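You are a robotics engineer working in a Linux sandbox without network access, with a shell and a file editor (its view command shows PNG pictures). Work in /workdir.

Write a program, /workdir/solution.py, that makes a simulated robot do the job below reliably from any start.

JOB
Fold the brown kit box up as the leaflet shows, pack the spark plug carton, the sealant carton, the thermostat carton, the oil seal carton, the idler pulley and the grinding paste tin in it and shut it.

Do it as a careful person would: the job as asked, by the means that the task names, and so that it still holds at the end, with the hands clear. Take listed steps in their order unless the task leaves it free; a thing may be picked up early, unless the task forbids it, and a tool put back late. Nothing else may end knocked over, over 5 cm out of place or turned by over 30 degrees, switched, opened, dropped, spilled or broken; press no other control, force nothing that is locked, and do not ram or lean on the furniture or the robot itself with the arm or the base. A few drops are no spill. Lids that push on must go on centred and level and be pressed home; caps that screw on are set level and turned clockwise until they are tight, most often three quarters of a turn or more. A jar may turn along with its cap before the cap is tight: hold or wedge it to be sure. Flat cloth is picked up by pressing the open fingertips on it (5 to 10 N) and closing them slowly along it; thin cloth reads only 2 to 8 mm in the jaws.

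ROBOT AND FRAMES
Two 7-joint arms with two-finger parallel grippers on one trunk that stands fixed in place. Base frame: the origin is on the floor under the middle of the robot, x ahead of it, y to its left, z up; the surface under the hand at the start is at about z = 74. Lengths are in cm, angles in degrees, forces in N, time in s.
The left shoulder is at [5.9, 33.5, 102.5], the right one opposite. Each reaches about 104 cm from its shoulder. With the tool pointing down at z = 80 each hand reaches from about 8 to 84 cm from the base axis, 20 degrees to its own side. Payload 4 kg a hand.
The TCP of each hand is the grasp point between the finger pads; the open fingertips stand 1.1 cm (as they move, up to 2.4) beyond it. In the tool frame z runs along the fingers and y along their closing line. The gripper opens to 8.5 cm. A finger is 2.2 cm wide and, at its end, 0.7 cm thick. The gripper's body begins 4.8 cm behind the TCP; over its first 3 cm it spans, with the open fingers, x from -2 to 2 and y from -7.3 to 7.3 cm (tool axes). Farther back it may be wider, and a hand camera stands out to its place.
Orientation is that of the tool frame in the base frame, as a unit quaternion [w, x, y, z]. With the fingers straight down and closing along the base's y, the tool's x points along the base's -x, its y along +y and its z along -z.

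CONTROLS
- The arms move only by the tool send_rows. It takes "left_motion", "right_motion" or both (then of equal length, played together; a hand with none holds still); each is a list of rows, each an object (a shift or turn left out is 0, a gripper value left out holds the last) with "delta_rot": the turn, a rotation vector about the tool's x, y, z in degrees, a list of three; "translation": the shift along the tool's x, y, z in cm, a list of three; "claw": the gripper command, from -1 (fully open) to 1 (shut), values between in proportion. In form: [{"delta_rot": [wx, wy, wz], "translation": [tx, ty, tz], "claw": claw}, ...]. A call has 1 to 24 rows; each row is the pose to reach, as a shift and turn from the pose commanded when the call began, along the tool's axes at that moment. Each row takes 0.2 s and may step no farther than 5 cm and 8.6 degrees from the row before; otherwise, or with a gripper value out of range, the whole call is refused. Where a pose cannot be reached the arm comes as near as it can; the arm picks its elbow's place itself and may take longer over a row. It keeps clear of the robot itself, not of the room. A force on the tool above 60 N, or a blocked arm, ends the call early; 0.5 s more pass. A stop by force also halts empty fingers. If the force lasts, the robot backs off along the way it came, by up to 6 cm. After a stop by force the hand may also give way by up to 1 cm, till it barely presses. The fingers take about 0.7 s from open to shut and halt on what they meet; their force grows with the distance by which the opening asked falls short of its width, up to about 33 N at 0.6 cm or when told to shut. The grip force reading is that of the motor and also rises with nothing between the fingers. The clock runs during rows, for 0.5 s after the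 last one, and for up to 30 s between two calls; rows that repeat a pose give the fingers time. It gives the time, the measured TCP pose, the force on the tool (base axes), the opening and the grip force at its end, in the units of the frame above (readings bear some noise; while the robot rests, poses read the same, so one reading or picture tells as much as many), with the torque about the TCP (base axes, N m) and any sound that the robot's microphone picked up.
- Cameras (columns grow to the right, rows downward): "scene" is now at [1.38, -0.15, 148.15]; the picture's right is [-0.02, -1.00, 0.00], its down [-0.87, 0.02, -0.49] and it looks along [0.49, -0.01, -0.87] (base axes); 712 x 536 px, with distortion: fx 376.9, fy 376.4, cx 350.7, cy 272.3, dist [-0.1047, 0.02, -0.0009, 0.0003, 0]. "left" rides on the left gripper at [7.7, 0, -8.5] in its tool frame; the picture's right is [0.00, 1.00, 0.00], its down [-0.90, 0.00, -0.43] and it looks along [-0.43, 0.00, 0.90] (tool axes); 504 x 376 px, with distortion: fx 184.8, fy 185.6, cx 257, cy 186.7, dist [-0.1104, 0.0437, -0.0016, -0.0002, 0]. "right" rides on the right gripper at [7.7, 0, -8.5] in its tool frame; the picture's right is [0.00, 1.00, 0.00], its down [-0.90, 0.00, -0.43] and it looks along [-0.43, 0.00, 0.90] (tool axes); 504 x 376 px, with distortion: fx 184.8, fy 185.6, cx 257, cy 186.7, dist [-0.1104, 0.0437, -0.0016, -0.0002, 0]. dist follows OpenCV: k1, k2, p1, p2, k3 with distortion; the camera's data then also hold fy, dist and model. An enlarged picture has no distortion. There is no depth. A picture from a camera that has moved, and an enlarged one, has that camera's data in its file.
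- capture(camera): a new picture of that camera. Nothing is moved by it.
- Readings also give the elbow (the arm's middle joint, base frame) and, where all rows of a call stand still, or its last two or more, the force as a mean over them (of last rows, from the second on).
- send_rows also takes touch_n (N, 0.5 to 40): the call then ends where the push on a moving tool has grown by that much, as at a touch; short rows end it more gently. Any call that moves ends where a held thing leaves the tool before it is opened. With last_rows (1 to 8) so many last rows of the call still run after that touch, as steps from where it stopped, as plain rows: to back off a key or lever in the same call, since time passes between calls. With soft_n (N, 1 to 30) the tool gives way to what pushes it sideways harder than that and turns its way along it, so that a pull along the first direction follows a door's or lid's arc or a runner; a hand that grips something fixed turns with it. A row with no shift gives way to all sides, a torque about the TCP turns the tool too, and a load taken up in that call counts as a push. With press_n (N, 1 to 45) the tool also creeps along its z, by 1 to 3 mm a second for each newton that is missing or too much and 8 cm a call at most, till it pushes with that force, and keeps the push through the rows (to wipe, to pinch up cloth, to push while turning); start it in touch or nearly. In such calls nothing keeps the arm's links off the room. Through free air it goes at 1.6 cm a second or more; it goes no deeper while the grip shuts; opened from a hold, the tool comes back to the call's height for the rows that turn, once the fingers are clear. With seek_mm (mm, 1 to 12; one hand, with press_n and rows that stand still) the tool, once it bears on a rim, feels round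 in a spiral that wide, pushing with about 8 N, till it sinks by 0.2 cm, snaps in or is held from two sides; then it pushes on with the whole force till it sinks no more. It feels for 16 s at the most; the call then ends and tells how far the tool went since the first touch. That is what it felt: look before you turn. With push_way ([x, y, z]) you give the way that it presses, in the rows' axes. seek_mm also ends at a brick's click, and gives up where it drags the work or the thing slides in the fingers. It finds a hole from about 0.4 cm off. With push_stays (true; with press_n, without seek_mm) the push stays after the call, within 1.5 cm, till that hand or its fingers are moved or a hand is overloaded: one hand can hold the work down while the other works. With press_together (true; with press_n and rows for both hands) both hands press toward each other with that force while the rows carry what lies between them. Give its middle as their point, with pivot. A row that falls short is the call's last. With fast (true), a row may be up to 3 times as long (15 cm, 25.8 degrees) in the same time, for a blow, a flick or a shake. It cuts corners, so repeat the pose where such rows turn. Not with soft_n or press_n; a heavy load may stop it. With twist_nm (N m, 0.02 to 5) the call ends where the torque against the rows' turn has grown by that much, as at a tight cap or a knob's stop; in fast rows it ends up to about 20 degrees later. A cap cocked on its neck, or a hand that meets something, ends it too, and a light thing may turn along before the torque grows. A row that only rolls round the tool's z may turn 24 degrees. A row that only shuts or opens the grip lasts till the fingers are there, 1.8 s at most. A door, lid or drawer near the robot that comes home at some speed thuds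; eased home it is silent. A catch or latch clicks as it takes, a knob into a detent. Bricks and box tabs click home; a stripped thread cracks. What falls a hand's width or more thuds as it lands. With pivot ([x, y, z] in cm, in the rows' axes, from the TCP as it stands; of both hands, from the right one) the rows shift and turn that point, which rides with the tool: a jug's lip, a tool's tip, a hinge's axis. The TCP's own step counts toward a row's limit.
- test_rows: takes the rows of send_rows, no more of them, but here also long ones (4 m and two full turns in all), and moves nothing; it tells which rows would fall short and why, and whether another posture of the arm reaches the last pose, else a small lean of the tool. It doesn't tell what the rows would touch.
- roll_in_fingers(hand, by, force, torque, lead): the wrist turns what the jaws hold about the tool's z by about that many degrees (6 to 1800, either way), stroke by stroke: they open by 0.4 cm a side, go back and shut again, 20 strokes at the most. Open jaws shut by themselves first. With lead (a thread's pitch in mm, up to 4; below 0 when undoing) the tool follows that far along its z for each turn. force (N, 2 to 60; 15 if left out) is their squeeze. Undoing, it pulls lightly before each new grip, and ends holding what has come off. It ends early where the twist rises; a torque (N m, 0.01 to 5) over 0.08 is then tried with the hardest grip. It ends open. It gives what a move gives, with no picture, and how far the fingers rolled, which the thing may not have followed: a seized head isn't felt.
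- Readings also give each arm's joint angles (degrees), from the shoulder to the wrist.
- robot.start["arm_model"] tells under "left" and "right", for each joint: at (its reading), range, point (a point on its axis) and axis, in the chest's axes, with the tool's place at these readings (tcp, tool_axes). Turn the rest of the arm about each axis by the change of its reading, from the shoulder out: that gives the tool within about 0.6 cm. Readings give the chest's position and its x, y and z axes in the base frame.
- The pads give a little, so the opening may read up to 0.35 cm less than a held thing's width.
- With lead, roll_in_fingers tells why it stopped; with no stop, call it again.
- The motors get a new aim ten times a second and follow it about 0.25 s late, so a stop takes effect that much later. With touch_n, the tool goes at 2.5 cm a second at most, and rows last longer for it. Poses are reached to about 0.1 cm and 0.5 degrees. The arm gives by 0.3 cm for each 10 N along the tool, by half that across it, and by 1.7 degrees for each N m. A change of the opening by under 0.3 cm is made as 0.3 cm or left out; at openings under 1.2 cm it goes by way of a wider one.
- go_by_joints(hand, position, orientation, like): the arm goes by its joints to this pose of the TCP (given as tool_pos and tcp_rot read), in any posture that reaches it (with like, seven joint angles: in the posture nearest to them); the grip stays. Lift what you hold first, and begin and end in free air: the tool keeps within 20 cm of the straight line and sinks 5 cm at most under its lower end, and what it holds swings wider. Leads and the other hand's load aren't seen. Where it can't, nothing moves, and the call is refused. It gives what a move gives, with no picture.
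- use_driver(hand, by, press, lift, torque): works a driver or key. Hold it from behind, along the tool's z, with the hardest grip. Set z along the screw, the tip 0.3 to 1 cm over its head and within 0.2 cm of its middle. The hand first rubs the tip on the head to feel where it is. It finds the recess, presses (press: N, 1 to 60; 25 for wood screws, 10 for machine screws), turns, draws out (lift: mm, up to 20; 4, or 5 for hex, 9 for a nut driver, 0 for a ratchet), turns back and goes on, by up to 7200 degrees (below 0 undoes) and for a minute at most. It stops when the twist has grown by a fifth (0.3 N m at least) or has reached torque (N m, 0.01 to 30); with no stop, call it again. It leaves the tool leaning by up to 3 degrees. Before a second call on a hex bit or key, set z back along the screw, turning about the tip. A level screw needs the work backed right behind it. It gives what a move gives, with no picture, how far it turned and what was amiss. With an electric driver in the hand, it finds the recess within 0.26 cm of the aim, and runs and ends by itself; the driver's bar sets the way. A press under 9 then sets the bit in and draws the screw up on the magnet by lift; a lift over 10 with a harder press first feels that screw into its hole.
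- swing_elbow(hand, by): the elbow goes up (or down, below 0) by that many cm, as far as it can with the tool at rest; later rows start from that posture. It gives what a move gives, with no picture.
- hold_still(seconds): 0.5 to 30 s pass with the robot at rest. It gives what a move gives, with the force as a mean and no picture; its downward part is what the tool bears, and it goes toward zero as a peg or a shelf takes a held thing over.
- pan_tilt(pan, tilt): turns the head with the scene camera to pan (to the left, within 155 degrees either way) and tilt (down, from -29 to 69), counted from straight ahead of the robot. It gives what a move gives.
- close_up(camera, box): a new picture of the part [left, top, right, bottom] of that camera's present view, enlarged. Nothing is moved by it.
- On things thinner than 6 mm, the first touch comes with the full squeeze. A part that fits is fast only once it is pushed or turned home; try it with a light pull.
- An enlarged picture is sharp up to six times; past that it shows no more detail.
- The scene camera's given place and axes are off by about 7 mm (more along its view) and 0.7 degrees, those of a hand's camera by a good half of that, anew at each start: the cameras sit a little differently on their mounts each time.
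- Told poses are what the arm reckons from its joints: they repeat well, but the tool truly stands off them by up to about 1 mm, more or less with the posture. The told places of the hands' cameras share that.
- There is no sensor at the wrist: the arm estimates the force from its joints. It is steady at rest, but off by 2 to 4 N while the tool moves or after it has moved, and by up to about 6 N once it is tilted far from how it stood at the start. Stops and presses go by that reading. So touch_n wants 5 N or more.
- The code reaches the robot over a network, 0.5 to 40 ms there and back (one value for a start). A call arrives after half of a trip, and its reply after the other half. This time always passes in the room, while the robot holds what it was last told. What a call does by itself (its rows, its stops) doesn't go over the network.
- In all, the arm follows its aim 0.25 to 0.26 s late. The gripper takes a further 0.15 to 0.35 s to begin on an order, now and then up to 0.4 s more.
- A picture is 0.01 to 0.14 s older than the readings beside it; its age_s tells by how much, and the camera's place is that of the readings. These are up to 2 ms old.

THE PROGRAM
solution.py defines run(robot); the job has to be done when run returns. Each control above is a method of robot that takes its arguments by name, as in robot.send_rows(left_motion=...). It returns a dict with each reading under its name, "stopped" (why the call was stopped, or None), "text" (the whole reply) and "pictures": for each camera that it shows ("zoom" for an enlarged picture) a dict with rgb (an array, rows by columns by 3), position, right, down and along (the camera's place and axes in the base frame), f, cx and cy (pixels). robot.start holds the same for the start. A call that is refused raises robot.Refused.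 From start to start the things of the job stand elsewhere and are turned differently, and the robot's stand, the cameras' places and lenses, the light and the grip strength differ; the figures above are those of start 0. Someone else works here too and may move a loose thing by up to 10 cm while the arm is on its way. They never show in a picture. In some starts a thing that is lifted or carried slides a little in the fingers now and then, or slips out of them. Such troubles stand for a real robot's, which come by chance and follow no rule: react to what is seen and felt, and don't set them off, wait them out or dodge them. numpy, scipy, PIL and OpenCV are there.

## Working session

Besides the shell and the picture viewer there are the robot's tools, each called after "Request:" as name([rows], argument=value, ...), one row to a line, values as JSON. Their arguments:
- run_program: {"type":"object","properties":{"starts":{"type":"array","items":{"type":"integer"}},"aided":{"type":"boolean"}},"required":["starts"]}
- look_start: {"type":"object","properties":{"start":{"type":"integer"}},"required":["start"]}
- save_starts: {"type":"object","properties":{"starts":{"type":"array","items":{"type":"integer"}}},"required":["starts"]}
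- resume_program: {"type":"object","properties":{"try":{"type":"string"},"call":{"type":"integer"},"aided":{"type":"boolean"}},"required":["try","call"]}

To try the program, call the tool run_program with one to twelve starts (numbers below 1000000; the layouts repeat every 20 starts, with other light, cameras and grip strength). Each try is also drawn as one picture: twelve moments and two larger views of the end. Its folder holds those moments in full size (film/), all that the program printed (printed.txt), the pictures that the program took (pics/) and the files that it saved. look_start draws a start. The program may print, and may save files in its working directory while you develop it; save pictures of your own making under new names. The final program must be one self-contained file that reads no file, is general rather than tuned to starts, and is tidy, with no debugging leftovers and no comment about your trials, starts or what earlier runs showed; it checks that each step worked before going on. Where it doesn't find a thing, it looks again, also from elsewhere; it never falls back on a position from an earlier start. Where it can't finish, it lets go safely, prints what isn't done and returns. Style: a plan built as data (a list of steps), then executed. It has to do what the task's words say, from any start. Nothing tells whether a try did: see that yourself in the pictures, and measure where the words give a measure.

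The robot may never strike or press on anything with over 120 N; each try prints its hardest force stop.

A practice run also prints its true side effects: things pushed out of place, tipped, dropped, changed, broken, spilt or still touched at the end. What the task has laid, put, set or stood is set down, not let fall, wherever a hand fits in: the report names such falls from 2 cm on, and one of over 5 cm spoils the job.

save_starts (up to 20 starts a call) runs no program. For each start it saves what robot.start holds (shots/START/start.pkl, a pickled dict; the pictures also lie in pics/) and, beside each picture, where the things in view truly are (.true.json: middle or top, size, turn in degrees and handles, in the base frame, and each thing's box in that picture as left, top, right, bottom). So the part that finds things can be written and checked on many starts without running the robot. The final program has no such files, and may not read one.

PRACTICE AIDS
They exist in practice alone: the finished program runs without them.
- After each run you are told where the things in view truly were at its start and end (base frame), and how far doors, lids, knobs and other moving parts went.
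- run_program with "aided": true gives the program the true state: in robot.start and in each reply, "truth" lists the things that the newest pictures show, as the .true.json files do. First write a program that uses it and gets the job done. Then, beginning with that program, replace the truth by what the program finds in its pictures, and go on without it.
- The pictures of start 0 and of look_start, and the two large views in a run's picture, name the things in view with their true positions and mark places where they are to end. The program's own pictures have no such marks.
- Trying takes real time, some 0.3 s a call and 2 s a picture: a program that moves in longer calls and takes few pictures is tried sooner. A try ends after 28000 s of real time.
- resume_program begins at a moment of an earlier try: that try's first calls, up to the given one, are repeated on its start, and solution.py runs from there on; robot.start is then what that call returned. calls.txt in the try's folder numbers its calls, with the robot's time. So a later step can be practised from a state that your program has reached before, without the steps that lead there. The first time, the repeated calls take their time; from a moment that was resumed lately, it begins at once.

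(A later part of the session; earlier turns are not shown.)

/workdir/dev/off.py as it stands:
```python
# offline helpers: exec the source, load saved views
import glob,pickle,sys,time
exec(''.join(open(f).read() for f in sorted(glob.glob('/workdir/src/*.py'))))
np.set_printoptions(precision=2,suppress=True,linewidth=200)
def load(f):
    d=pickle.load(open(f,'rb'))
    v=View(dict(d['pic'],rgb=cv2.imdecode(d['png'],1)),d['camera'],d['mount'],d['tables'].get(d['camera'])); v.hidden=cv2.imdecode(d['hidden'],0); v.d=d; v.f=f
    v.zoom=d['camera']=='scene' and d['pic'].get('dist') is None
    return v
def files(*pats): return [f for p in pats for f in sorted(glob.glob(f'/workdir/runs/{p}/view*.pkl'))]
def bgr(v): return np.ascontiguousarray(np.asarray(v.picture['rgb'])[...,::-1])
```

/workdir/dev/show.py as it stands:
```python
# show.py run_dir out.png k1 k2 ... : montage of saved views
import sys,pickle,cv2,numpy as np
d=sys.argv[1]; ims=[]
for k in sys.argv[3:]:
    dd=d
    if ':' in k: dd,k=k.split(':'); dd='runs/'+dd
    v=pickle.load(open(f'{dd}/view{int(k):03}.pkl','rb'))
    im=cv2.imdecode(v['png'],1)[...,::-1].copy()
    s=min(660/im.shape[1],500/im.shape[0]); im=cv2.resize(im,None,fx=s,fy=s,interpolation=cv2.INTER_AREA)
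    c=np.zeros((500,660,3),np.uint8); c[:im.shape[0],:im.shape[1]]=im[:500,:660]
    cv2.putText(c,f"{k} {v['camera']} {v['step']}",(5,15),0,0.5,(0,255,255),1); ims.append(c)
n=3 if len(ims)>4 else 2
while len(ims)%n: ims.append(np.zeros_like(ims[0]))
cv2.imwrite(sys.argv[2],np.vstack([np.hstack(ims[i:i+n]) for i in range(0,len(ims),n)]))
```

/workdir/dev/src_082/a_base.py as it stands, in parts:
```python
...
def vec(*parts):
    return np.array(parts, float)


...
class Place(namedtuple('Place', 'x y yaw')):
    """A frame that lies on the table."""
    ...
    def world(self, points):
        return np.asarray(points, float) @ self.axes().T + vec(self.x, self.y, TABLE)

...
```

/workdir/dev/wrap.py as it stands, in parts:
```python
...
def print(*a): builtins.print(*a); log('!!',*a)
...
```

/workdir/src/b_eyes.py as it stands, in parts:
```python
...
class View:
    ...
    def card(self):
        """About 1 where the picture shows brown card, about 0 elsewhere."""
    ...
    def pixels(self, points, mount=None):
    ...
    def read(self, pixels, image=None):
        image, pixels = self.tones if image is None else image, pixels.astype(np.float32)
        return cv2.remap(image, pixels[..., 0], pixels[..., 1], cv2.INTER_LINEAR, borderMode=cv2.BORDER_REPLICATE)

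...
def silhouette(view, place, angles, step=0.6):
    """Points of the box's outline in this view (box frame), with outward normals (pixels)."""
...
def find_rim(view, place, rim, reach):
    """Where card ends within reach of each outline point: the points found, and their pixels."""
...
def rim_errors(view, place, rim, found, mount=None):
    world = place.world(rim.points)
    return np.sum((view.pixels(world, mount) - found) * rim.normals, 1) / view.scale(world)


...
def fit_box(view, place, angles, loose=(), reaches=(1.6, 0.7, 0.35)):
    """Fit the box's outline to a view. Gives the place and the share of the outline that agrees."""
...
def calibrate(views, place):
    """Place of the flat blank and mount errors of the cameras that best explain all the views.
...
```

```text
truly, parts that move: brown kit box wall top turns from 90 (shut) to 0 (open) degrees: -0 at the start, -1.5 to 85.3 on the way, 84.6 at the end; brown kit box inner wall turns from 90 (shut) to 0 (open) degrees: -0 at the start, -0 to 130.7 on the way, 94.6 at the end; brown kit box front wall turns from 90 (shut) to 0 (open) degrees: -0 at the start, -0.1 to 90.5 on the way, 89.5 at the end; brown kit box right front ear turns from 90 (shut) to 0 (open) degrees: -0 at the start, -77.3 to 159 on the way, 89.6 at the end; brown kit box right lid wing turns from 90 (shut) to 0 (open) degrees: 0 at the start, 0 to 161.5 on the way, 91.4 at the end; brown kit box lid flap turns from 90 (shut) to 0 (open) degrees: 0 at the start, -1.9 to 120.2 on the way, 87.2 at the end; brown kit box lid turns from 90 (shut) to 0 (open) degrees: 0 at the start, -1 to 92.8 on the way, 92.8 at the end; brown kit box right side turns from 90 (shut) to 0 (open) degrees: 0 at the start, 0 to 160.8 on the way, 89.5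 at the end
clear the way: the spark plug carton is not in the fingers
pack the idler pulley: stopped in row 6 (right hand): the held thing left the tool; the commanded pose is now the measured one

start 311: the program ran to its end; ended at 680 s after 334 calls; force stops 0; side effects: none; picture: runs/092_start311/film.png
truly, at the start (base frame, cm): brown kit box middle [55.6, -14.3, 74.1], turned 16.0 degrees; spark plug carton middle [46.3, 27.3, 75.2], turned -53.0 degrees; brown kit box inside top [55.6, -14.1, 74.3], turned 16.0 degrees; sealant carton middle [73.1, 21.4, 75.1], turned -67.0 degrees; thermostat carton middle [41.2, -46.2, 75.4], turned -171.0 degrees; oil seal carton middle [55.2, -51.7, 74.9], turned 145.0 degrees; idler pulley middle [38.3, -35.0, 75.2], turned -41.0 degrees; grinding paste tin middle [57.1, 38.4, 75.2], turned -174.0 degrees; brown kit box left front ear middle [45.7, -28.2, 74.1], turned to -0.0 degrees (shut 90.0, open 0.0); brown kit box inner wall middle [60.1, -30.4, 74.1], turned to -0.0 degrees (shut 90.0, open 0.0); brown kit box wall top middle [59.3, -27.6, 74.1], turned to -0.0 degrees (shut 90.0, open 0.0); brown kit box front wall middle [58.5, -24.7, 74.1], turned to -0.0 degrees (shut 90.0, open 0.0); brown kit box left side middle [42.8, -17.8, 74.1], turned to 0.0 degrees (shut 90.0, open 0.0); brown kit box lid flap middle [47.4, 15.6, 74.1], turned to 0.0 degrees (shut 90.0, open 0.0); brown kit box lid middle [50.0, 6.1, 74.1], turned to 0.0 degrees (shut 90.0, open 0.0); brown kit box left lid wing middle [38.1, 3.1, 74.1], turned to 0.0 degrees (shut 90.0, open 0.0)
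truly, at the end (base frame, cm): brown kit box middle [52.9, -14.8, 74.1], turned 5.0 degrees; brown kit box wall top middle [53.6, -22.7, 79.5], turned to 81.2 degrees (shut 90.0, open 0.0); brown kit box front wall middle [53.6, -23.0, 76.8], turned to 89.5 degrees (shut 90.0, open 0.0); brown kit box inner wall middle [53.5, -22.3, 76.9], turned to 97.9 degrees (shut 90.0, open 0.0); brown kit box lid flap middle [53.5, -21.8, 76.9], turned to 86.4 degrees (shut 90.0, open 0.0); brown kit box left front ear middle [45.9, -23.3, 76.8], turned to 89.6 degrees (shut 90.0, open 0.0); brown kit box lid middle [52.8, -14.1, 79.3], turned to 93.4 degrees (shut 90.0, open 0.0); brown kit box right lid wing middle [63.0, -13.6, 77.2], turned to 91.5 degrees (shut 90.0, open 0.0); brown kit box right side middle [63.5, -13.9, 76.8], turned to 89.5 degrees (shut 90.0, open 0.0); brown kit box left lid wing middle [42.7, -15.3, 77.2], turned to 90.2 degrees (shut 90.0, open 0.0); brown kit box left side middle [42.3, -15.8, 76.8], turned to 89.5 degrees (shut 90.0, open 0.0); brown kit box back wall middle [52.2, -6.6, 76.8], turned to 87.7 degrees (shut 90.0, open 0.0); brown kit box left back ear middle [44.5, -7.7, 76.8], turned to 89.6 degrees (shut 90.0, open 0.0); leaflet middle [85.4, -18.3, 87.3], turned -83.0 degrees; short boot middle [48.8, -70.2, 74.9], turned -180.0 degrees; short boot middle [36.8, -73.7, 74.9], turned 0.0 degrees
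truly, parts that move: brown kit box left front ear turns from 90 (shut) to 0 (open) degrees: -0 at the start, -77.4 to 160.1 on the way, 89.6 at the end; brown kit box inner wall turns from 90 (shut) to 0 (open) degrees: -0 at the start, -0 to 130.1 on the way, 97.9 at the end; brown kit box wall top turns from 90 (shut) to 0 (open) degrees: -0 at the start, -0 to 81.5 on the way, 81.2 at the end; brown kit box front wall turns from 90 (shut) to 0 (open) degrees: -0 at the start, -0.1 to 90.5 on the way, 89.5 at the end; brown kit box left side turns from 90 (shut) to 0 (open) degrees: 0 at the start, 0 to 160.8 on the way, 89.5 at the end; brown kit box lid flap turns from 90 (shut) to 0 (open) degrees: 0 at the start, -1.2 to 116.3 on the way, 86.4 at the end; brown kit box lid turns from 90 (shut) to 0 (open) degrees: 0 at the start, -0.9 to 93.4 on the way, 93.4 at the end; brown kit box left lid wing turns from 90 (shut) to 0 (open) degrees: 0 at the start, 0 to 160.1 on the way, 90.2 at the end
fold the back wall up: the flap is not in the fingers

start 312: the program ran to its end; ended at 645 s after 319 calls; force stops 0; side effects: none; picture: runs/092_start312/film.png
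truly, at the start (base frame, cm): brown kit box middle [46.7, -8.0, 74.1], turned 18.0 degrees; spark plug carton middle [67.2, 40.7, 75.2], turned 2.0 degrees; brown kit box inside top [46.6, -7.8, 74.3], turned 18.0 degrees; sealant carton middle [39.8, 31.3, 75.1], turned 30.0 degrees; thermostat carton middle [61.3, -35.1, 75.4], turned -148.0 degrees; oil seal carton middle [35.4, -34.8, 74.9], turned -37.0 degrees; idler pulley middle [27.6, -22.5, 75.2], turned 102.0 degrees; grinding paste tin middle [47.4, 40.7, 75.2], turned 56.0 degrees; brown kit box right lid wing middle [51.6, 16.2, 74.1], turned to 0.0 degrees (shut 90.0, open 0.0); brown kit box lid flap middle [37.0, 21.5, 74.1], turned to 0.0 degrees (shut 90.0, open 0.0); brown kit box lid middle [40.1, 12.1, 74.1], turned to 0.0 degrees (shut 90.0, open 0.0); brown kit box front wall middle [50.0, -18.3, 74.1], turned to -0.0 degrees (shut 90.0, open 0.0); brown kit box left front ear middle [37.4, -22.3, 74.1], turned to -0.0 degrees (shut 90.0, open 0.0); brown kit box right back ear middle [56.0, 6.4, 74.1], turned to 0.0 degrees (shut 90.0, open 0.0); brown kit box wall top middle [50.9, -21.1, 74.1], turned to -0.0 degrees (shut 90.0, open 0.0); brown kit box left side middle [34.0, -12.1, 74.1], turned to 0.0 degrees (shut 90.0, open 0.0)
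truly, at the end (base frame, cm): brown kit box middle [44.6, -9.6, 74.1], turned -2.0 degrees; brown kit box wall top middle [44.4, -17.5, 79.5], turned to 85.6 degrees (shut 90.0, open 0.0); brown kit box front wall middle [44.4, -17.8, 76.8], turned to 89.5 degrees (shut 90.0, open 0.0); brown kit box inner wall middle [44.4, -17.1, 76.9], turned to 93.6 degrees (shut 90.0, open 0.0); brown kit box lid flap middle [44.4, -16.7, 76.9], turned to 88.3 degrees (shut 90.0, open 0.0); brown kit box left front ear middle [36.7, -17.2, 76.8], turned to 89.6 degrees (shut 90.0, open 0.0); brown kit box lid middle [44.6, -9.1, 79.3], turned to 91.8 degrees (shut 90.0, open 0.0); brown kit box left lid wing middle [34.5, -9.1, 77.2], turned to 91.9 degrees (shut 90.0, open 0.0); brown kit box right lid wing middle [54.8, -9.7, 77.2], turned to 91.9 degrees (shut 90.0, open 0.0); brown kit box left side middle [34.0, -9.3, 76.8], turned to 89.4 degrees (shut 90.0, open 0.0); brown kit box right side middle [55.3, -9.9, 76.8], turned to 89.4 degrees (shut 90.0, open 0.0); brown kit box back wall middle [44.9, -1.4, 76.8], turned to 89.6 degrees (shut 90.0, open 0.0); brown kit box left back ear middle [37.1, -1.5, 76.8], turned to 89.6 degrees (shut 90.0, open 0.0); leaflet middle [74.5, 6.2, 87.3], turned -86.0 degrees; short boot middle [43.7, -65.2, 74.9], turned -180.0 degrees; short boot middle [31.8, -68.7, 74.9], turned 0.0 degrees
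truly, parts that move: brown kit box right lid wing turns from 90 (shut) to 0 (open) degrees: 0 at the start, 0 to 162.3 on the way, 91.9 at the end; brown kit box lid flap turns from 90 (shut) to 0 (open) degrees: 0 at the start, -1.9 to 118.5 on the way, 88.3 at the end; brown kit box lid turns from 90 (shut) to 0 (open) degrees: 0 at the start, -1 to 91.8 on the way, 91.8 at the end; brown kit box front wall turns from 90 (shut) to 0 (open) degrees: -0 at the start, -0.1 to 90.5 on the way, 89.5 at the end; brown kit box left front ear turns from 90 (shut) to 0 (open) degrees: -0 at the start, -78.8 to 159.6 on the way, 89.6 at the end; brown kit box right back ear turns from 90 (shut) to 0 (open) degrees: 0 at the start, -77.1 to 158 on the way, 87.2 at the end; brown kit box wall top turns from 90 (shut) to 0 (open) degrees: -0 at the start, -1.5 to 86.3 on the way, 85.6 at the end; brown kit box left side turns from 90 (shut) to 0 (open) degrees: 0 at the start, 0 to 161.3 on the way, 89.4 at the end

start 319: the program ran to its end; ended at 670 s after 328 calls; force stops 0; side effects: none; picture: runs/092_start319/film.png
truly, at the start (base frame, cm): brown kit box middle [54.2, -25.7, 74.1], turned 7.0 degrees; spark plug carton middle [71.6, 24.4, 75.2], turned 169.0 degrees; brown kit box inside top [54.2, -25.5, 74.3], turned 7.0 degrees; sealant carton middle [58.5, 17.1, 75.1], turned 33.0 degrees; thermostat carton middle [69.5, -53.6, 75.4], turned 145.0 degrees; oil seal carton middle [46.5, -56.5, 74.9], turned 161.0 degrees; idler pulley middle [59.3, -52.8, 75.2], turned 126.0 degrees; grinding paste tin middle [47.5, 26.3, 75.2], turned 91.0 degrees; brown kit box left front ear middle [42.3, -38.0, 74.1], turned to -0.0 degrees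 (shut 90.0, open 0.0); brown kit box inner wall middle [56.2, -42.3, 74.1], turned to -0.0 degrees (shut 90.0, open 0.0); brown kit box wall top middle [55.9, -39.4, 74.1], turned to -0.0 degrees (shut 90.0, open 0.0); brown kit box lid flap middle [50.4, 5.0, 74.1], turned to 0.0 degrees (shut 90.0, open 0.0); brown kit box front wall middle [55.5, -36.5, 74.1], turned to -0.0 degrees (shut 90.0, open 0.0); brown kit box lid middle [51.6, -4.7, 74.1], turned to 0.0 degrees (shut 90.0, open 0.0); brown kit box right lid wing middle [63.7, -2.9, 74.1], turned to 0.0 degrees (shut 90.0, open 0.0); brown kit box left side middle [41.0, -27.3, 74.1], turned to 0.0 degrees (shut 90.0, open 0.0)
truly, at the end (base frame, cm): brown kit box middle [52.0, -13.3, 74.1], turned 3.0 degrees; brown kit box wall top middle [52.4, -21.2, 79.5], turned to 82.0 degrees (shut 90.0, open 0.0); brown kit box front wall middle [52.4, -21.5, 76.8], turned to 89.5 degrees (shut 90.0, open 0.0); brown kit box inner wall middle [52.4, -20.8, 76.9], turned to 97.1 degrees (shut 90.0, open 0.0); brown kit box lid flap middle [52.4, -20.3, 76.7], turned to 85.6 degrees (shut 90.0, open 0.0); brown kit box left front ear middle [44.7, -21.5, 76.8], turned to 89.6 degrees (shut 90.0, open 0.0); brown kit box lid middle [52.0, -12.6, 79.2], turned to 94.2 degrees (shut 90.0, open 0.0); brown kit box right side middle [62.7, -12.8, 76.8], turned to 89.6 degrees (shut 90.0, open 0.0); brown kit box right lid wing middle [62.2, -12.4, 77.1], turned to 91.2 degrees (shut 90.0, open 0.0); brown kit box left side middle [41.4, -13.8, 76.8], turned to 89.6 degrees (shut 90.0, open 0.0); brown kit box left lid wing middle [41.8, -13.3, 77.1], turned to 89.9 degrees (shut 90.0, open 0.0); brown kit box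 back wall middle [51.7, -5.1, 76.8], turned to 87.7 degrees (shut 90.0, open 0.0); brown kit box left back ear middle [44.0, -5.8, 76.8], turned to 89.8 degrees (shut 90.0, open 0.0); leaflet middle [85.6, -29.0, 87.3], turned -88.0 degrees
truly, parts that move: brown kit box left front ear turns from 90 (shut) to 0 (open) degrees: -0 at the start, -78.8 to 159.3 on the way, 89.6 at the end; brown kit box inner wall turns from 90 (shut) to 0 (open) degrees: -0 at the start, -0 to 130 on the way, 97.1 at the end; brown kit box wall top turns from 90 (shut) to 0 (open) degrees: -0 at the start, -0.5 to 82.3 on the way, 82 at the end; brown kit box lid flap turns from 90 (shut) to 0 (open) degrees: 0 at the start, -1.2 to 117.9 on the way, 85.6 at the end; brown kit box front wall turns from 90 (shut) to 0 (open) degrees: -0 at the start, -0.1 to 90.5 on the way, 89.5 at the end; brown kit box lid turns from 90 (shut) to 0 (open) degrees: 0 at the start, -0.9 to 94.2 on the way, 94.2 at the end; brown kit box right lid wing turns from 90 (shut) to 0 (open) degrees: 0 at the start, 0 to 162.2 on the way, 91.2 at the end; brown kit box left side turns from 90 (shut) to 0 (open) degrees: 0 at the start, 0 to 161.3 on the way, 89.6 at the end
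clear the way: stopped in row 4 (left hand): the force on the tool changed by as much as was asked; the commanded pose now lies on the row's line, as far along as the tool got
```

```bash
cd /workdir; for d in runs/092_*; do echo $d; sed -n '/^#25/,/^#26/p' $d/log.txt | grep "part" | awk '{printf "%s %s | ", $3, $(NF>0?0:0)~/score/?"":""}' >/dev/null; sed -n '/^#25/,/^#26/p' $d/log.txt | grep part | sed -E 's/ +part [0-9]+ (...).* (True|False) score ([0-9.]+) at.* z([0-9.]+) tilt (.*)/\1 \2 \3 z\4 t\5;/' | tr '\n' ' '; echo; done; echo; head -14 runs/092_start302/log.txt | cut -c1-220; echo; sed -n '/^#15/,/^#16/p' runs/092_start311/log.txt | cut -c1-220; sed -n '/^#4/,/^#5/p' runs/092_start319/log.txt | cut -c1-220
```

```text
runs/092_start302
spa True 0.66 z1.5 t0; sea True 0.56 z1.4 t0; the True 0.72 z1.7 t0; oil True 0.65 z1.2 t0; idl True 0.81 z1.5 t0; gri True 0.84 z1.5 t0; 
runs/092_start303
spa True 0.69 z1.5 t0; sea True 0.59 z1.4 t0; the True 0.68 z1.7 t0; oil True 0.62 z1.2 t0; idl True 0.82 z1.5 t0; gri True 0.85 z1.5 t0; 
runs/092_start304
spa True 0.69 z1.5 t0; sea True 0.59 z1.4 t0; the True 0.74 z1.7 t0; oil True 0.71 z1.2 t0; idl True 0.80 z1.5 t0; gri True 0.85 z1.5 t0; 
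runs/092_start305
spa True 0.70 z1.5 t0; sea True 0.57 z1.4 t0; the True 0.68 z1.7 t0; oil True 0.68 z1.2 t0; idl True 0.80 z1.5 t0; gri True 0.86 z1.5 t0; 
runs/092_start306
spa True 0.63 z1.5 t0; sea True 0.58 z1.4 t0; the True 0.71 z1.7 t0; oil True 0.65 z1.2 t0; idl True 0.82 z1.5 t0; gri True 0.86 z1.5 t0; 
runs/092_start307
spa True 0.69 z1.5 t0; sea True 0.57 z1.4 t0; the True 0.77 z1.7 t0; oil True 0.71 z1.2 t0; idl True 0.81 z1.5 t0; gri True 0.87 z1.5 t0; 
runs/092_start308
spa True 0.67 z1.5 t0; sea True 0.65 z1.4 t0; the True 0.76 z1.7 t0; oil True 0.70 z1.2 t0; idl True 0.80 z1.5 t0; gri True 0.87 z1.5 t0; 
runs/092_start309
spa True 0.67 z1.5 t0; sea True 0.59 z1.4 t0; the True 0.75 z1.7 t0; oil True 0.67 z1.2 t0; idl True 0.79 z1.5 t0; gri True 0.86 z1.5 t0; 
runs/092_start310
spa True 0.71 z1.5 t0; sea True 0.60 z1.4 t0; the True 0.70 z1.7 t0; oil True 0.72 z1.2 t0; idl True 0.80 z1.5 t0; gri True 0.85 z1.5 t0; 
runs/092_start311
spa True 0.64 z1.5 t0; sea True 0.62 z1.4 t0; the True 0.71 z1.7 t0; oil True 0.68 z1.2 t0; idl True 0.80 z1.5 t0; gri True 0.87 z1.5 t0; 
runs/092_start312
spa True 0.66 z1.5 t0; sea True 0.57 z1.4 t0; the True 0.72 z1.7 t0; oil True 0.75 z1.2 t0; idl True 0.81 z1.5 t0; gri True 0.85 z1.5 t0; 
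runs/092_start319
spa True 0.69 z1.5 t0; sea True 0.54 z1.4 t0; the True 0.73 z1.7 t0; oil True 0.63 z1.2 t0; idl True 0.80 z1.5 t0; gri True 0.87 z1.5 t0; 

#0 find the blank call 0 t=0
!! find the blank: the cameras do not agree about the blank
    mounts [-0.27 -0.06 -0.05  0.48  0.08  0.07] [ 0.03 -0.1  -0.09 -0.04 -0.16  0.7 ] [ 0.17  0.75 -0.06  0.09 -0.65 -0.89] err [ 0.   -0.11  0.01]
    joint margin (5, 'l7') force 4.65
#1 find the table edge and the leaflet call 28 t=51
#2 find the parts call 30 t=56
    look 15 agree 1.00 moved [-0.02 -0.01  0.  ] err [-0.02 -0.11  0.01]
    part 14 spark p True score 0.66 at [31.8 33.9] err [-0.2 -0.   0. ] z1.2 tilt 0
    part 14 sealant True score 0.77 at [48.8 33.8] err [ 0.1 -0.1  0. ] z1.1 tilt 0
    part 14 thermos True score 0.78 at [ 48.9 -40. ] err [-0.1 -0.1 -2. ] z1.4 tilt 0
    part 14 oil sea True score 0.80 at [ 38.5 -44.3] err [-0. -0. -1.] z0.9 tilt 0
    part 14 idler p True score 0.66 at [ 58.9 -38.2] err [ 0.1 -0.1  0. ] z1.2 tilt 0
    part 14 grindin True score 0.82 at [41.6 24.7] err [-0.  -0.1  0. ] z1.2 tilt 0
#3 choose where to fold call 33 t=57

#15 fold the back wall up call 110 t=255
    look 35 agree 1.00 moved [ 0.01 -0.04  0.  ] err [-0.02  0.07  0.1 ]
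    look 36 agree 1.00 moved [ 0.14 -0.09  0.44] err [0.02 0.08 0.55]
!! fold the back wall up: the flap is not in the fingers
    look 38 agree 1.00 moved [ 0.03  0.02 -0.16] err [0.06 0.   0.38]
    MOVED spark plug carton [46.3, 27.3, 75.2] [46.5, 25.5, 75.2]
    part 37 spark p True score 0.73 at [46.2 25.6] err [-0.3  0.1  0. ] z1.2 tilt 0
    part 37 sealant True score 0.69 at [72.6 21.6] err [-0.4  0.2  0. ] z1.1 tilt 0
    part 37 thermos True score 0.75 at [ 41.1 -46. ] err [-0.1  0.2 -1. ] z1.4 tilt 0
    part 37 oil sea True score 0.72 at [ 55.1 -51.4] err [-0.1  0.3  0. ] z0.9 tilt 0
    part 37 idler p True score 0.78 at [ 38.2 -34.7] err [-0.1  0.3  0. ] z1.2 tilt 0
    part 37 grindin True score 0.68 at [56.6 38.3] err [-0.5 -0.1  0. ] z1.2 tilt 0
    part 39 spark p True score 0.82 at [46.5 25.6] err [0.  0.1 0. ] z1.2 tilt 0
      held 132 [-0.  -0.   0.3] yaw 0 tilt 0 w7.24 [-1.  0.  1.]
      held 133 [-0.  -0.  -0.3] yaw 0 tilt 0 w4.61 [-1.  1.  2.]
      held 134 [ 0.  -0.  -0.3] yaw 0 tilt 0 w4.61 [-0.  2. -1.]
      held 135 [ 0.   0.  -0.3] yaw 0 tilt 0 w4.61 [-2.  1.  0.]
      held 136 [ 0. -0.  5.] yaw 0 tilt 0 w6.12 [-1.  0.  0.]
    part 40 spark p True score 0.82 at [45.  28.1] err [0.  0.1 0. ] z1.2 tilt 0
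    look 41 agree 1.00 moved [ 0.01 -0.01 -0.14] err [ 0.07 -0.01  0.25]
    MOVED spark plug carton [46.5, 25.5, 75.2] [45.0, 28.0, 75.2]
    look 42 agree 1.00 moved [ 0.16 -0.08  0.48] err [0.03 0.01 0.3 ]
    look 43 agree 0.99 moved [ 0.08  0.29 -0.39] err [ 0.01 -0.    0.33]
    hinge 43 back wall true 13.6 seen 14.0 | FW=90 wt=81 iw=98 bw=14 flap=20
#16 fold the near wing call 156 t=358
#4 clear the way call 19 t=44
    part 10 sealant True score 0.84 at [58.3 17.2] err [-0.2  0.1  1. ] z1.1 tilt 0
    23 62s  |l tip[11.  42.8  2.2] F[-1. -0.  3.] w5.40 stopped in row 4 (left hand): the force on the tool changed by as much as was asked; the c
      held 23 [ 1.8 -4.   1. ] yaw -5 tilt 0 w5.40 [-1. -0.  3.]
!! clear the way: stopped in row 4 (left hand): the force on the tool changed by as much as was asked; the commanded pose now lies on the row's line, as far along as the tool got
    part 11 sealant True score 0.79 at [59.1 22.5] err [-0.  0.  1.] z1.1 tilt 0
    part 12 sealant True score 0.86 at [59.  22.6] err [-0.1  0.1  1. ] z1.1 tilt 0
    part 13 sealant True score 0.82 at [59.  22.6] err [-0.1  0.1  1. ] z1.1 tilt 0
      held 35 [-1.7  0.   0. ] yaw -1 tilt 0 w5.40 [1. 2. 3.]
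      held 36 [-1.7  0.  -0.4] yaw 0 tilt 0 w2.79 [0. 2. 3.]
      held 37 [-1.7  0.  -0.5] yaw 0 tilt 0 w2.79 [-0.  1. -1.]
      held 38 [-1.8  0.  -0.4] yaw 0 tilt 0 w2.79 [ 1.  1. -0.]
      held 39 [-1.7  0.   4.8] yaw 0 tilt 0 w4.28 [ 1. -1.  1.]
    part 14 sealant True score 0.84 at [59.  28.1] err [-0.1  0.1  0. ] z1.1 tilt 0
#5 raise the first side wall call 42 t=101
```

```bash
cd /workdir; cat > /tmp/t.py <<'E'
exec(open('/workdir/dev/off.py').read())
for ks in ((1,2,3,4,5,6),(7,8,9,10,11,12)):
    views=[load(f'/workdir/runs/092_start302/view{k:03}.pkl') for k in ks]
    for v in views: v.mount=np.zeros(6)
    g=Place(*views[1].d['box']); print('guess',vec(*g),views[1].d['tbox'])
    for v in views: print(v.camera,fit_box(v,g,{},reaches=(2.5,1.2,0.6)),v.table)
    b,m,a=calibrate(views,g); print(vec(*b),m,a)
    for v in views:
        rim=find_rim(v,b,silhouette(v,b,{}),0.25); print(v.camera,len(silhouette(v,b,{}).points),len(rim[1]),np.sum(np.abs(rim_errors(v,b,*rim))<0.15))
E
python3 /tmp/t.py; python3 dev/show.py runs/092_start302 /tmp/a.png 1 2 3 4 5 6
```

```text
guess [ 43. -12.   6.] (43.5, -12.8, 6.2267944972732705)
scene (Place(x=np.float64(43.005423106286365), y=np.float64(-11.86747953724057), yaw=np.float64(6.510717561802829)), np.float64(0.5079365079365079)) [5.19 5.04 4.93]
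scene (Place(x=np.float64(42.96715708117776), y=np.float64(-11.915673433709797), yaw=np.float64(6.52920983720407)), np.float64(0.5289256198347108)) [5.19 5.04 4.93]
left (Place(x=np.float64(43.12015630629754), y=np.float64(-12.638512583010238), yaw=np.float64(6.274679490356302)), np.float64(0.2534246575342466)) [5.56 5.56 5.56]
right (Place(x=np.float64(43.10043557163232), y=np.float64(-13.07528165477039), yaw=np.float64(6.506478372813024)), np.float64(0.5789473684210527)) [5.19 5.09 4.99]
left (Place(x=np.float64(43.27449098019971), y=np.float64(-13.271090112107379), yaw=np.float64(6.134910650720948)), np.float64(0.5042735042735043)) [5.56 5.56 5.56]
right (Place(x=np.float64(43.47365825346546), y=np.float64(-13.016734877531098), yaw=np.float64(6.2965260241973855)), np.float64(0.6595744680851063)) [5.19 5.09 4.99]
[ 43.54 -12.9    6.22] {'left': array([-0.19, -0.08, -0.06,  0.52,  0.14,  0.04]), 'right': array([ 0.12, -0.1 , -0.05, -0.05, -0.12,  0.68]), 'scene': array([ 0.18,  0.76, -0.05,  0.07, -0.67, -0.86])} 0.2671232876712329
scene 255 252 249
scene 241 241 240
left 146 41 39
right 130 129 129
left 116 59 57
right 89 88 88
guess [ 43. -12.   6.] (43.5, -12.8, 6.2267944972732705)
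scene (Place(x=np.float64(43.00475225175619), y=np.float64(-11.871255693670701), yaw=np.float64(6.4986383561758965)), np.float64(0.5079365079365079)) [5.19 5.04 4.93]
scene (Place(x=np.float64(42.96759670587859), y=np.float64(-11.916575927829985), yaw=np.float64(6.537676078300887)), np.float64(0.5247933884297521)) [5.19 5.04 4.93]
left (Place(x=np.float64(43.077569839379635), y=np.float64(-12.645531638519756), yaw=np.float64(6.250818910161089)), np.float64(0.3673469387755102)) [5.56 5.56 5.56]
right (Place(x=np.float64(43.0561634704924), y=np.float64(-13.095393515676248), yaw=np.float64(6.521528010251267)), np.float64(0.5671641791044776)) [5.19 5.09 4.99]
left (Place(x=np.float64(43.30109729627982), y=np.float64(-13.271354991547115), yaw=np.float64(6.231049910898983)), np.float64(0.5210084033613446)) [5.56 5.56 5.56]
right (Place(x=np.float64(43.44987235364806), y=np.float64(-13.04039157247906), yaw=np.float64(6.3047416239688525)), np.float64(0.6597938144329897)) [5.19 5.09 4.99]
[ 43.5  -12.91   6.24] {'left': array([-0.27, -0.06, -0.05,  0.48,  0.08,  0.07]), 'right': array([ 0.03, -0.1 , -0.09, -0.04, -0.16,  0.7 ]), 'scene': array([ 0.17,  0.75, -0.06,  0.09, -0.65, -0.89])} 0.3698630136986301
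scene 255 252 249
scene 242 242 240
left 146 54 54
right 130 128 128
left 118 65 64
right 89 88 88
```

View /tmp/a.png

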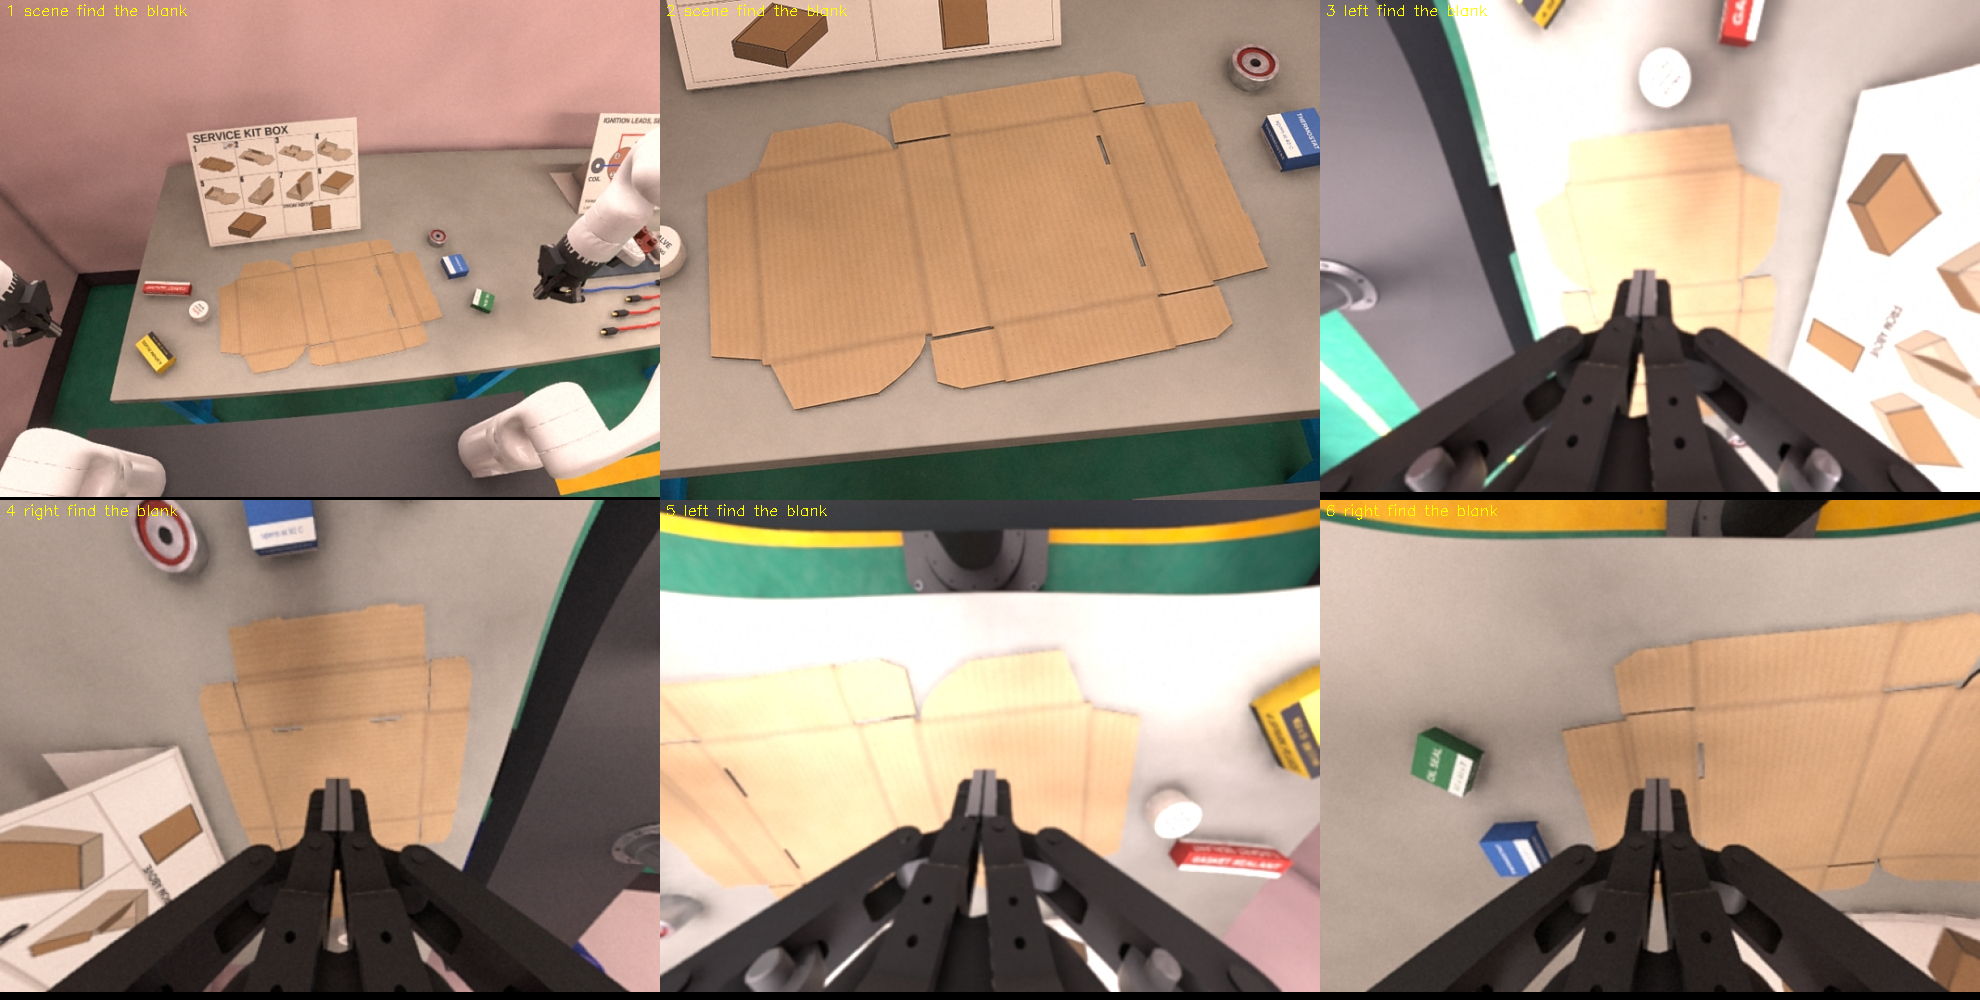

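```bash
cd /workdir; cat > /tmp/t.py <<'E'
exec(open('/workdir/dev/off.py').read())
rows=[]
for d in sorted(glob.glob('/workdir/runs/*')):
    fs=sorted(glob.glob(d+'/view00[1-6].pkl'))
    if len(fs)<6: continue
    try: t=pickle.load(open(fs[5],'rb'))
    except Exception: continue
    if t['step']!='find the blank': continue
    rows.append((d[14:],{k:(np.exp(v)-6).round().astype(int).tolist() for k,v in t['tables'].items()}))
seen={}
for d,t in rows: seen[d[4:]]=(d,t)
print(len(seen))
for cam in ('scene','left','right'):
    r=sorted((t[cam][1],t[cam],d) for d,t in seen.values() if cam in t)
    print(cam,[x[1:] for x in r[:3]],'...',[x[1:] for x in r[-7:]])
v=load('/workdir/runs/092_start302/view003.pkl'); B=Place(*v.d['tbox'])
for p in [(0,31),(0,35),(-13,22),(-17,22),(13,22),(17,22),(-8,31),(-11,32),(-14,11),(-18,11),(-6,20)]:
    px=v.pixels(B.world([(*p,0)]))[0].round().astype(int); print(p,v.picture['rgb'][px[1],px[0]],v.card[px[1],px[0]].round(2))
E
python3 /tmp/t.py
```

```text
96
scene [([105, 98, 91], '059_start102'), ([114, 106, 97], '075_start165'), ([127, 116, 110], '082_start185')] ... [([183, 172, 157], '082_start195'), ([183, 174, 165], '065_start134'), ([191, 174, 158], '075_start157'), ([198, 174, 150], '080_start164'), ([186, 175, 164], '062_start124'), ([197, 180, 161], '082_start187'), ([199, 182, 164], '075_start163')]
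left [([91, 84, 80], '091_start191'), ([108, 99, 91], '075_start165'), ([106, 101, 94], '080_start169')] ... [([172, 156, 140], '092_start306'), ([172, 162, 149], '082_start195'), ([170, 164, 153], '091_start193'), ([179, 164, 153], '082_start184'), ([186, 164, 145], '092_start312'), ([177, 166, 148], '062_start122'), ([255, 255, 255], '092_start302')]
right [([112, 106, 102], '075_start160'), ([116, 107, 98], '092_start307'), ([123, 117, 108], '065_start131')] ... [([190, 177, 162], '067_start143'), ([191, 179, 158], '080_start177'), ([192, 180, 160], '091_start199'), ([208, 180, 158], '067_start142'), ([195, 182, 163], '092_start306'), ([202, 189, 181], '092_start309'), ([210, 195, 174], '075_start157')]
(0, 31) [255 228 178] 1.19
(0, 35) [221 204 196] 0.34
(-13, 22) [255 255 222] 0.69
(-17, 22) [255 255 255] -0.0
(13, 22) [255 216 167] 1.24
(17, 22) [243 225 215] 0.33
(-8, 31) [255 255 210] 0.92
(-11, 32) [255 255 255] 0.0
(-14, 11) [255 255 223] 0.63
(-18, 11) [254 254 254] 0.0
(-6, 20) [255 255 204] 1.09
```

```bash
cd /workdir; cat > /tmp/t.py <<'E'
exec(open('/workdir/dev/off.py').read())
for f in files('092_start302'):
    d=pickle.load(open(f,'rb'))
    if d['camera']=='left':
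        im=cv2.imdecode(d['png'],1); print(f[-7:-4],d['step'][:14],round((im.min(-1)>250).mean(),2),end=' | ')
print()
R={}
for d in sorted(glob.glob('/workdir/shots/*')):
    s=pickle.load(open(d+'/start.pkl','rb'))
    for c,p in s['pictures'].items():
        im=np.asarray(p['rgb']); R.setdefault(c,[]).append((int(np.percentile(im[...,1],80)),round(float((im.min(-1)>250).mean()),2),d[15:]))
for c,r in R.items(): r.sort(); print(c,len(r),r[:4],'...',r[-6:])
E
python3 /tmp/t.py; grep "part\|hinge" runs/092_start302/log.txt | sed -n 13,40p | cut -c1-130
```

```text
003 find the blank 0.2 | 005 find the blank 0.13 | 009 find the blank 0.09 | 011 find the blank 0.08 | 034 fold the far b 0.14 | 037 fold the near  0.11 | 044 fold the back  0.08 | 047 fold the near  0.09 | 050 fold the far w 0.07 | 053 fold the flap 0.09 | 054 pack the spark 0.03 | 060 pack the seala 0.02 | 084 pack the grind 0.08 | 092 shut the lid 0.07 | 
scene 120 [(126, 0.0, '1078'), (128, 0.0, '1026'), (132, 0.0, '1054'), (133, 0.0, '0')] ... [(182, 0.05, '1076'), (184, 0.05, '1015'), (185, 0.05, '1007'), (186, 0.02, '1090'), (191, 0.04, '19'), (215, 0.08, '1005')]
right 120 [(121, 0.0, '1039'), (122, 0.0, '16'), (127, 0.0, '1049'), (127, 0.0, '1081')] ... [(189, 0.0, '1043'), (189, 0.0, '12'), (197, 0.01, '1086'), (198, 0.0, '13'), (203, 0.0, '1014'), (215, 0.04, '19')]
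left 120 [(118, 0.0, '1072'), (119, 0.0, '1034'), (122, 0.0, '1003'), (126, 0.0, '1074')] ... [(183, 0.0, '2'), (186, 0.0, '1077'), (187, 0.0, '1025'), (191, 0.0, '1002'), (194, 0.0, '1086'), (196, 0.01, '11')]
    part 19 oil sea True score 0.80 at [ 38.5 -44.3] err [-0. -0. -1.] z0.9 tilt 0
    part 19 idler p True score 0.66 at [ 58.8 -38.2] err [ 0.  -0.1  0. ] z1.2 tilt 0
    part 19 grindin True score 0.82 at [41.6 24.7] err [-0.  -0.1  0. ] z1.2 tilt 0
    hinge 24 far wall true 88.6 seen 86.0 | nfe=-41 ffe=-39
    hinge 27 far front ear true 87.4 seen 86.0 | nfe=-41 ffe=87
    hinge 30 near front ear true 87.6 seen 87.5 | nfe=88 ffe=87
    hinge 33 far back ear true 87.5 seen 90.5 | nfe=88 ffe=87
    hinge 36 near back ear true 87.5 seen 90.5 | nfe=88 ffe=87
    hinge 39 front wall true 89.5 seen 89.0 | FW=90 wt=86 iw=94 nfe=90 ffe=90
    hinge 43 back wall true 14.4 seen 14.0 | FW=90 wt=86 iw=94 flap=20 ffe=90
    hinge 46 back wall true 10.2 seen 11.0 | FW=90 wt=86 iw=94 flap=20 nwing=91 nfe=90 ffe=90
    hinge 46 near wing true 91.4 seen 90.5 | FW=90 wt=86 iw=94 flap=20 nwing=91 nfe=90 ffe=90
    hinge 49 back wall true 10.5 seen 11.0 | FW=90 wt=85 iw=94 flap=20 nwing=91 nfe=90 fwing=92
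    hinge 49 far wing true 92.1 seen 90.5 | FW=90 wt=85 iw=94 flap=20 nwing=91 nfe=90 fwing=92
    hinge 52 back wall true 10.9 seen 11.0 | FW=90 wt=85 iw=94 flap=69 nwing=91 nfe=90 fwing=92
    hinge 52 flap true 68.8 seen 66.5 | FW=90 wt=85 iw=94 flap=69 nwing=91 nfe=90 fwing=92
    part 54 spark p True score 0.73 at [32. 34.] err [-0.   0.1 -1. ] z1.2 tilt 0
    part 57 spark p True score 0.72 at [-4.2  0.8] err [ 0.  -0.1 -1. ] z1.5 tilt 0
    part 59 spark p True score 0.70 at [-6.3  3. ] err [-0.1  0.   0.3] z1.5 tilt 0
    part 60 sealant True score 0.75 at [48.6 33.9] err [-0.1 -0.   0. ] z1.1 tilt 0
    part 63 sealant True score 0.74 at [3.2 3.2] err [ 0.1 -0.1 -0.6] z1.4 tilt 0
    part 65 sealant True score 0.74 at [3.3 5.9] err [ 0.  -0.1 -0.7] z1.4 tilt 0
    part 66 thermos True score 0.79 at [ 49. -40.] err [ 0.  -0.1 -1. ] z1.4 tilt 0
    part 69 thermos True score 0.79 at [ 3.9 -1. ] err [ 0.  -0.1  0.4] z1.7 tilt 0
    part 71 thermos True score 0.73 at [6.1 1.4] err [ 0.  -0.1  0. ] z1.7 tilt 0
    part 72 oil sea True score 0.77 at [ 38.5 -44.3] err [-0. -0. -1.] z0.9 tilt 0
    part 75 oil sea True score 0.82 at [ 0.1 -3.5] err [ 0.  -0.1  0.4] z1.2 tilt 0
    part 77 oil sea True score 0.65 at [ 6.4 -4.4] err [ 0.1 -0.2  1. ] z1.2 tilt 0
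```

```bash
cd /workdir; ls runs/092_start302/pics | head -5; python3 - <<'E'
import cv2,numpy as np,glob
ims=[]
for d in ['092_start302','062_start122','067_start142','082_start182']:
    fs=sorted(glob.glob(f'/workdir/runs/{d}/pics/*left*.png'))[:2]
    print(fs)
    ims.append(np.vstack([cv2.resize(cv2.imread(f),(400,300)) for f in fs]))
cv2.imwrite('/tmp/a.png',np.hstack(ims))
E
cat runs/092_start302/pics/*left*.json | head -c 700
```

```text
000_left.json
000_left.png
000_right.json
000_right.png
000_scene.json
['/workdir/runs/092_start302/pics/000_left.png', '/workdir/runs/092_start302/pics/012_left.png']
['/workdir/runs/062_start122/pics/000_left.png', '/workdir/runs/062_start122/pics/012_left.png']
['/workdir/runs/067_start142/pics/000_left.png', '/workdir/runs/067_start142/pics/012_left.png']
['/workdir/runs/082_start182/pics/000_left.png', '/workdir/runs/082_start182/pics/012_left.png']
{"position": [36.25, 13.71, 113.43], "right": [0.0004, 1.0, -0.0013], "down": [0.903, 0.0001, 0.4296], "along": [0.4296, -0.0013, -0.903], "f": 184.8, "cx": 257.0, "cy": 186.7, "fy": 185.6, "dist": [-0.1104, 0.0437, -0.0016, -0.0002, 0], "model": "radial", "age_s": 0.03}{"position": [40.4, 20.55, 101.88], "right": [1.0, 0.004, -0.0017], "down": [0.0044, -0.9019, 0.4319], "along": [0.0002, -0.4319, -0.9019], "f": 184.8, "cx": 257.0, "cy": 186.7, "fy": 185.6, "dist": [-0.1104, 0.0437, -0.0016, -0.0002, 0], "model": "radial", "age_s": 0.042}{"position": [24.49, 6.11, 93.94], "right": [0.007, 1.0, 0.0014], "down": [0.9024, -0.0069, 0.4307], "along": [0.4307, -0.0018, -0.9025], "f": 184.8, "cx": 
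```

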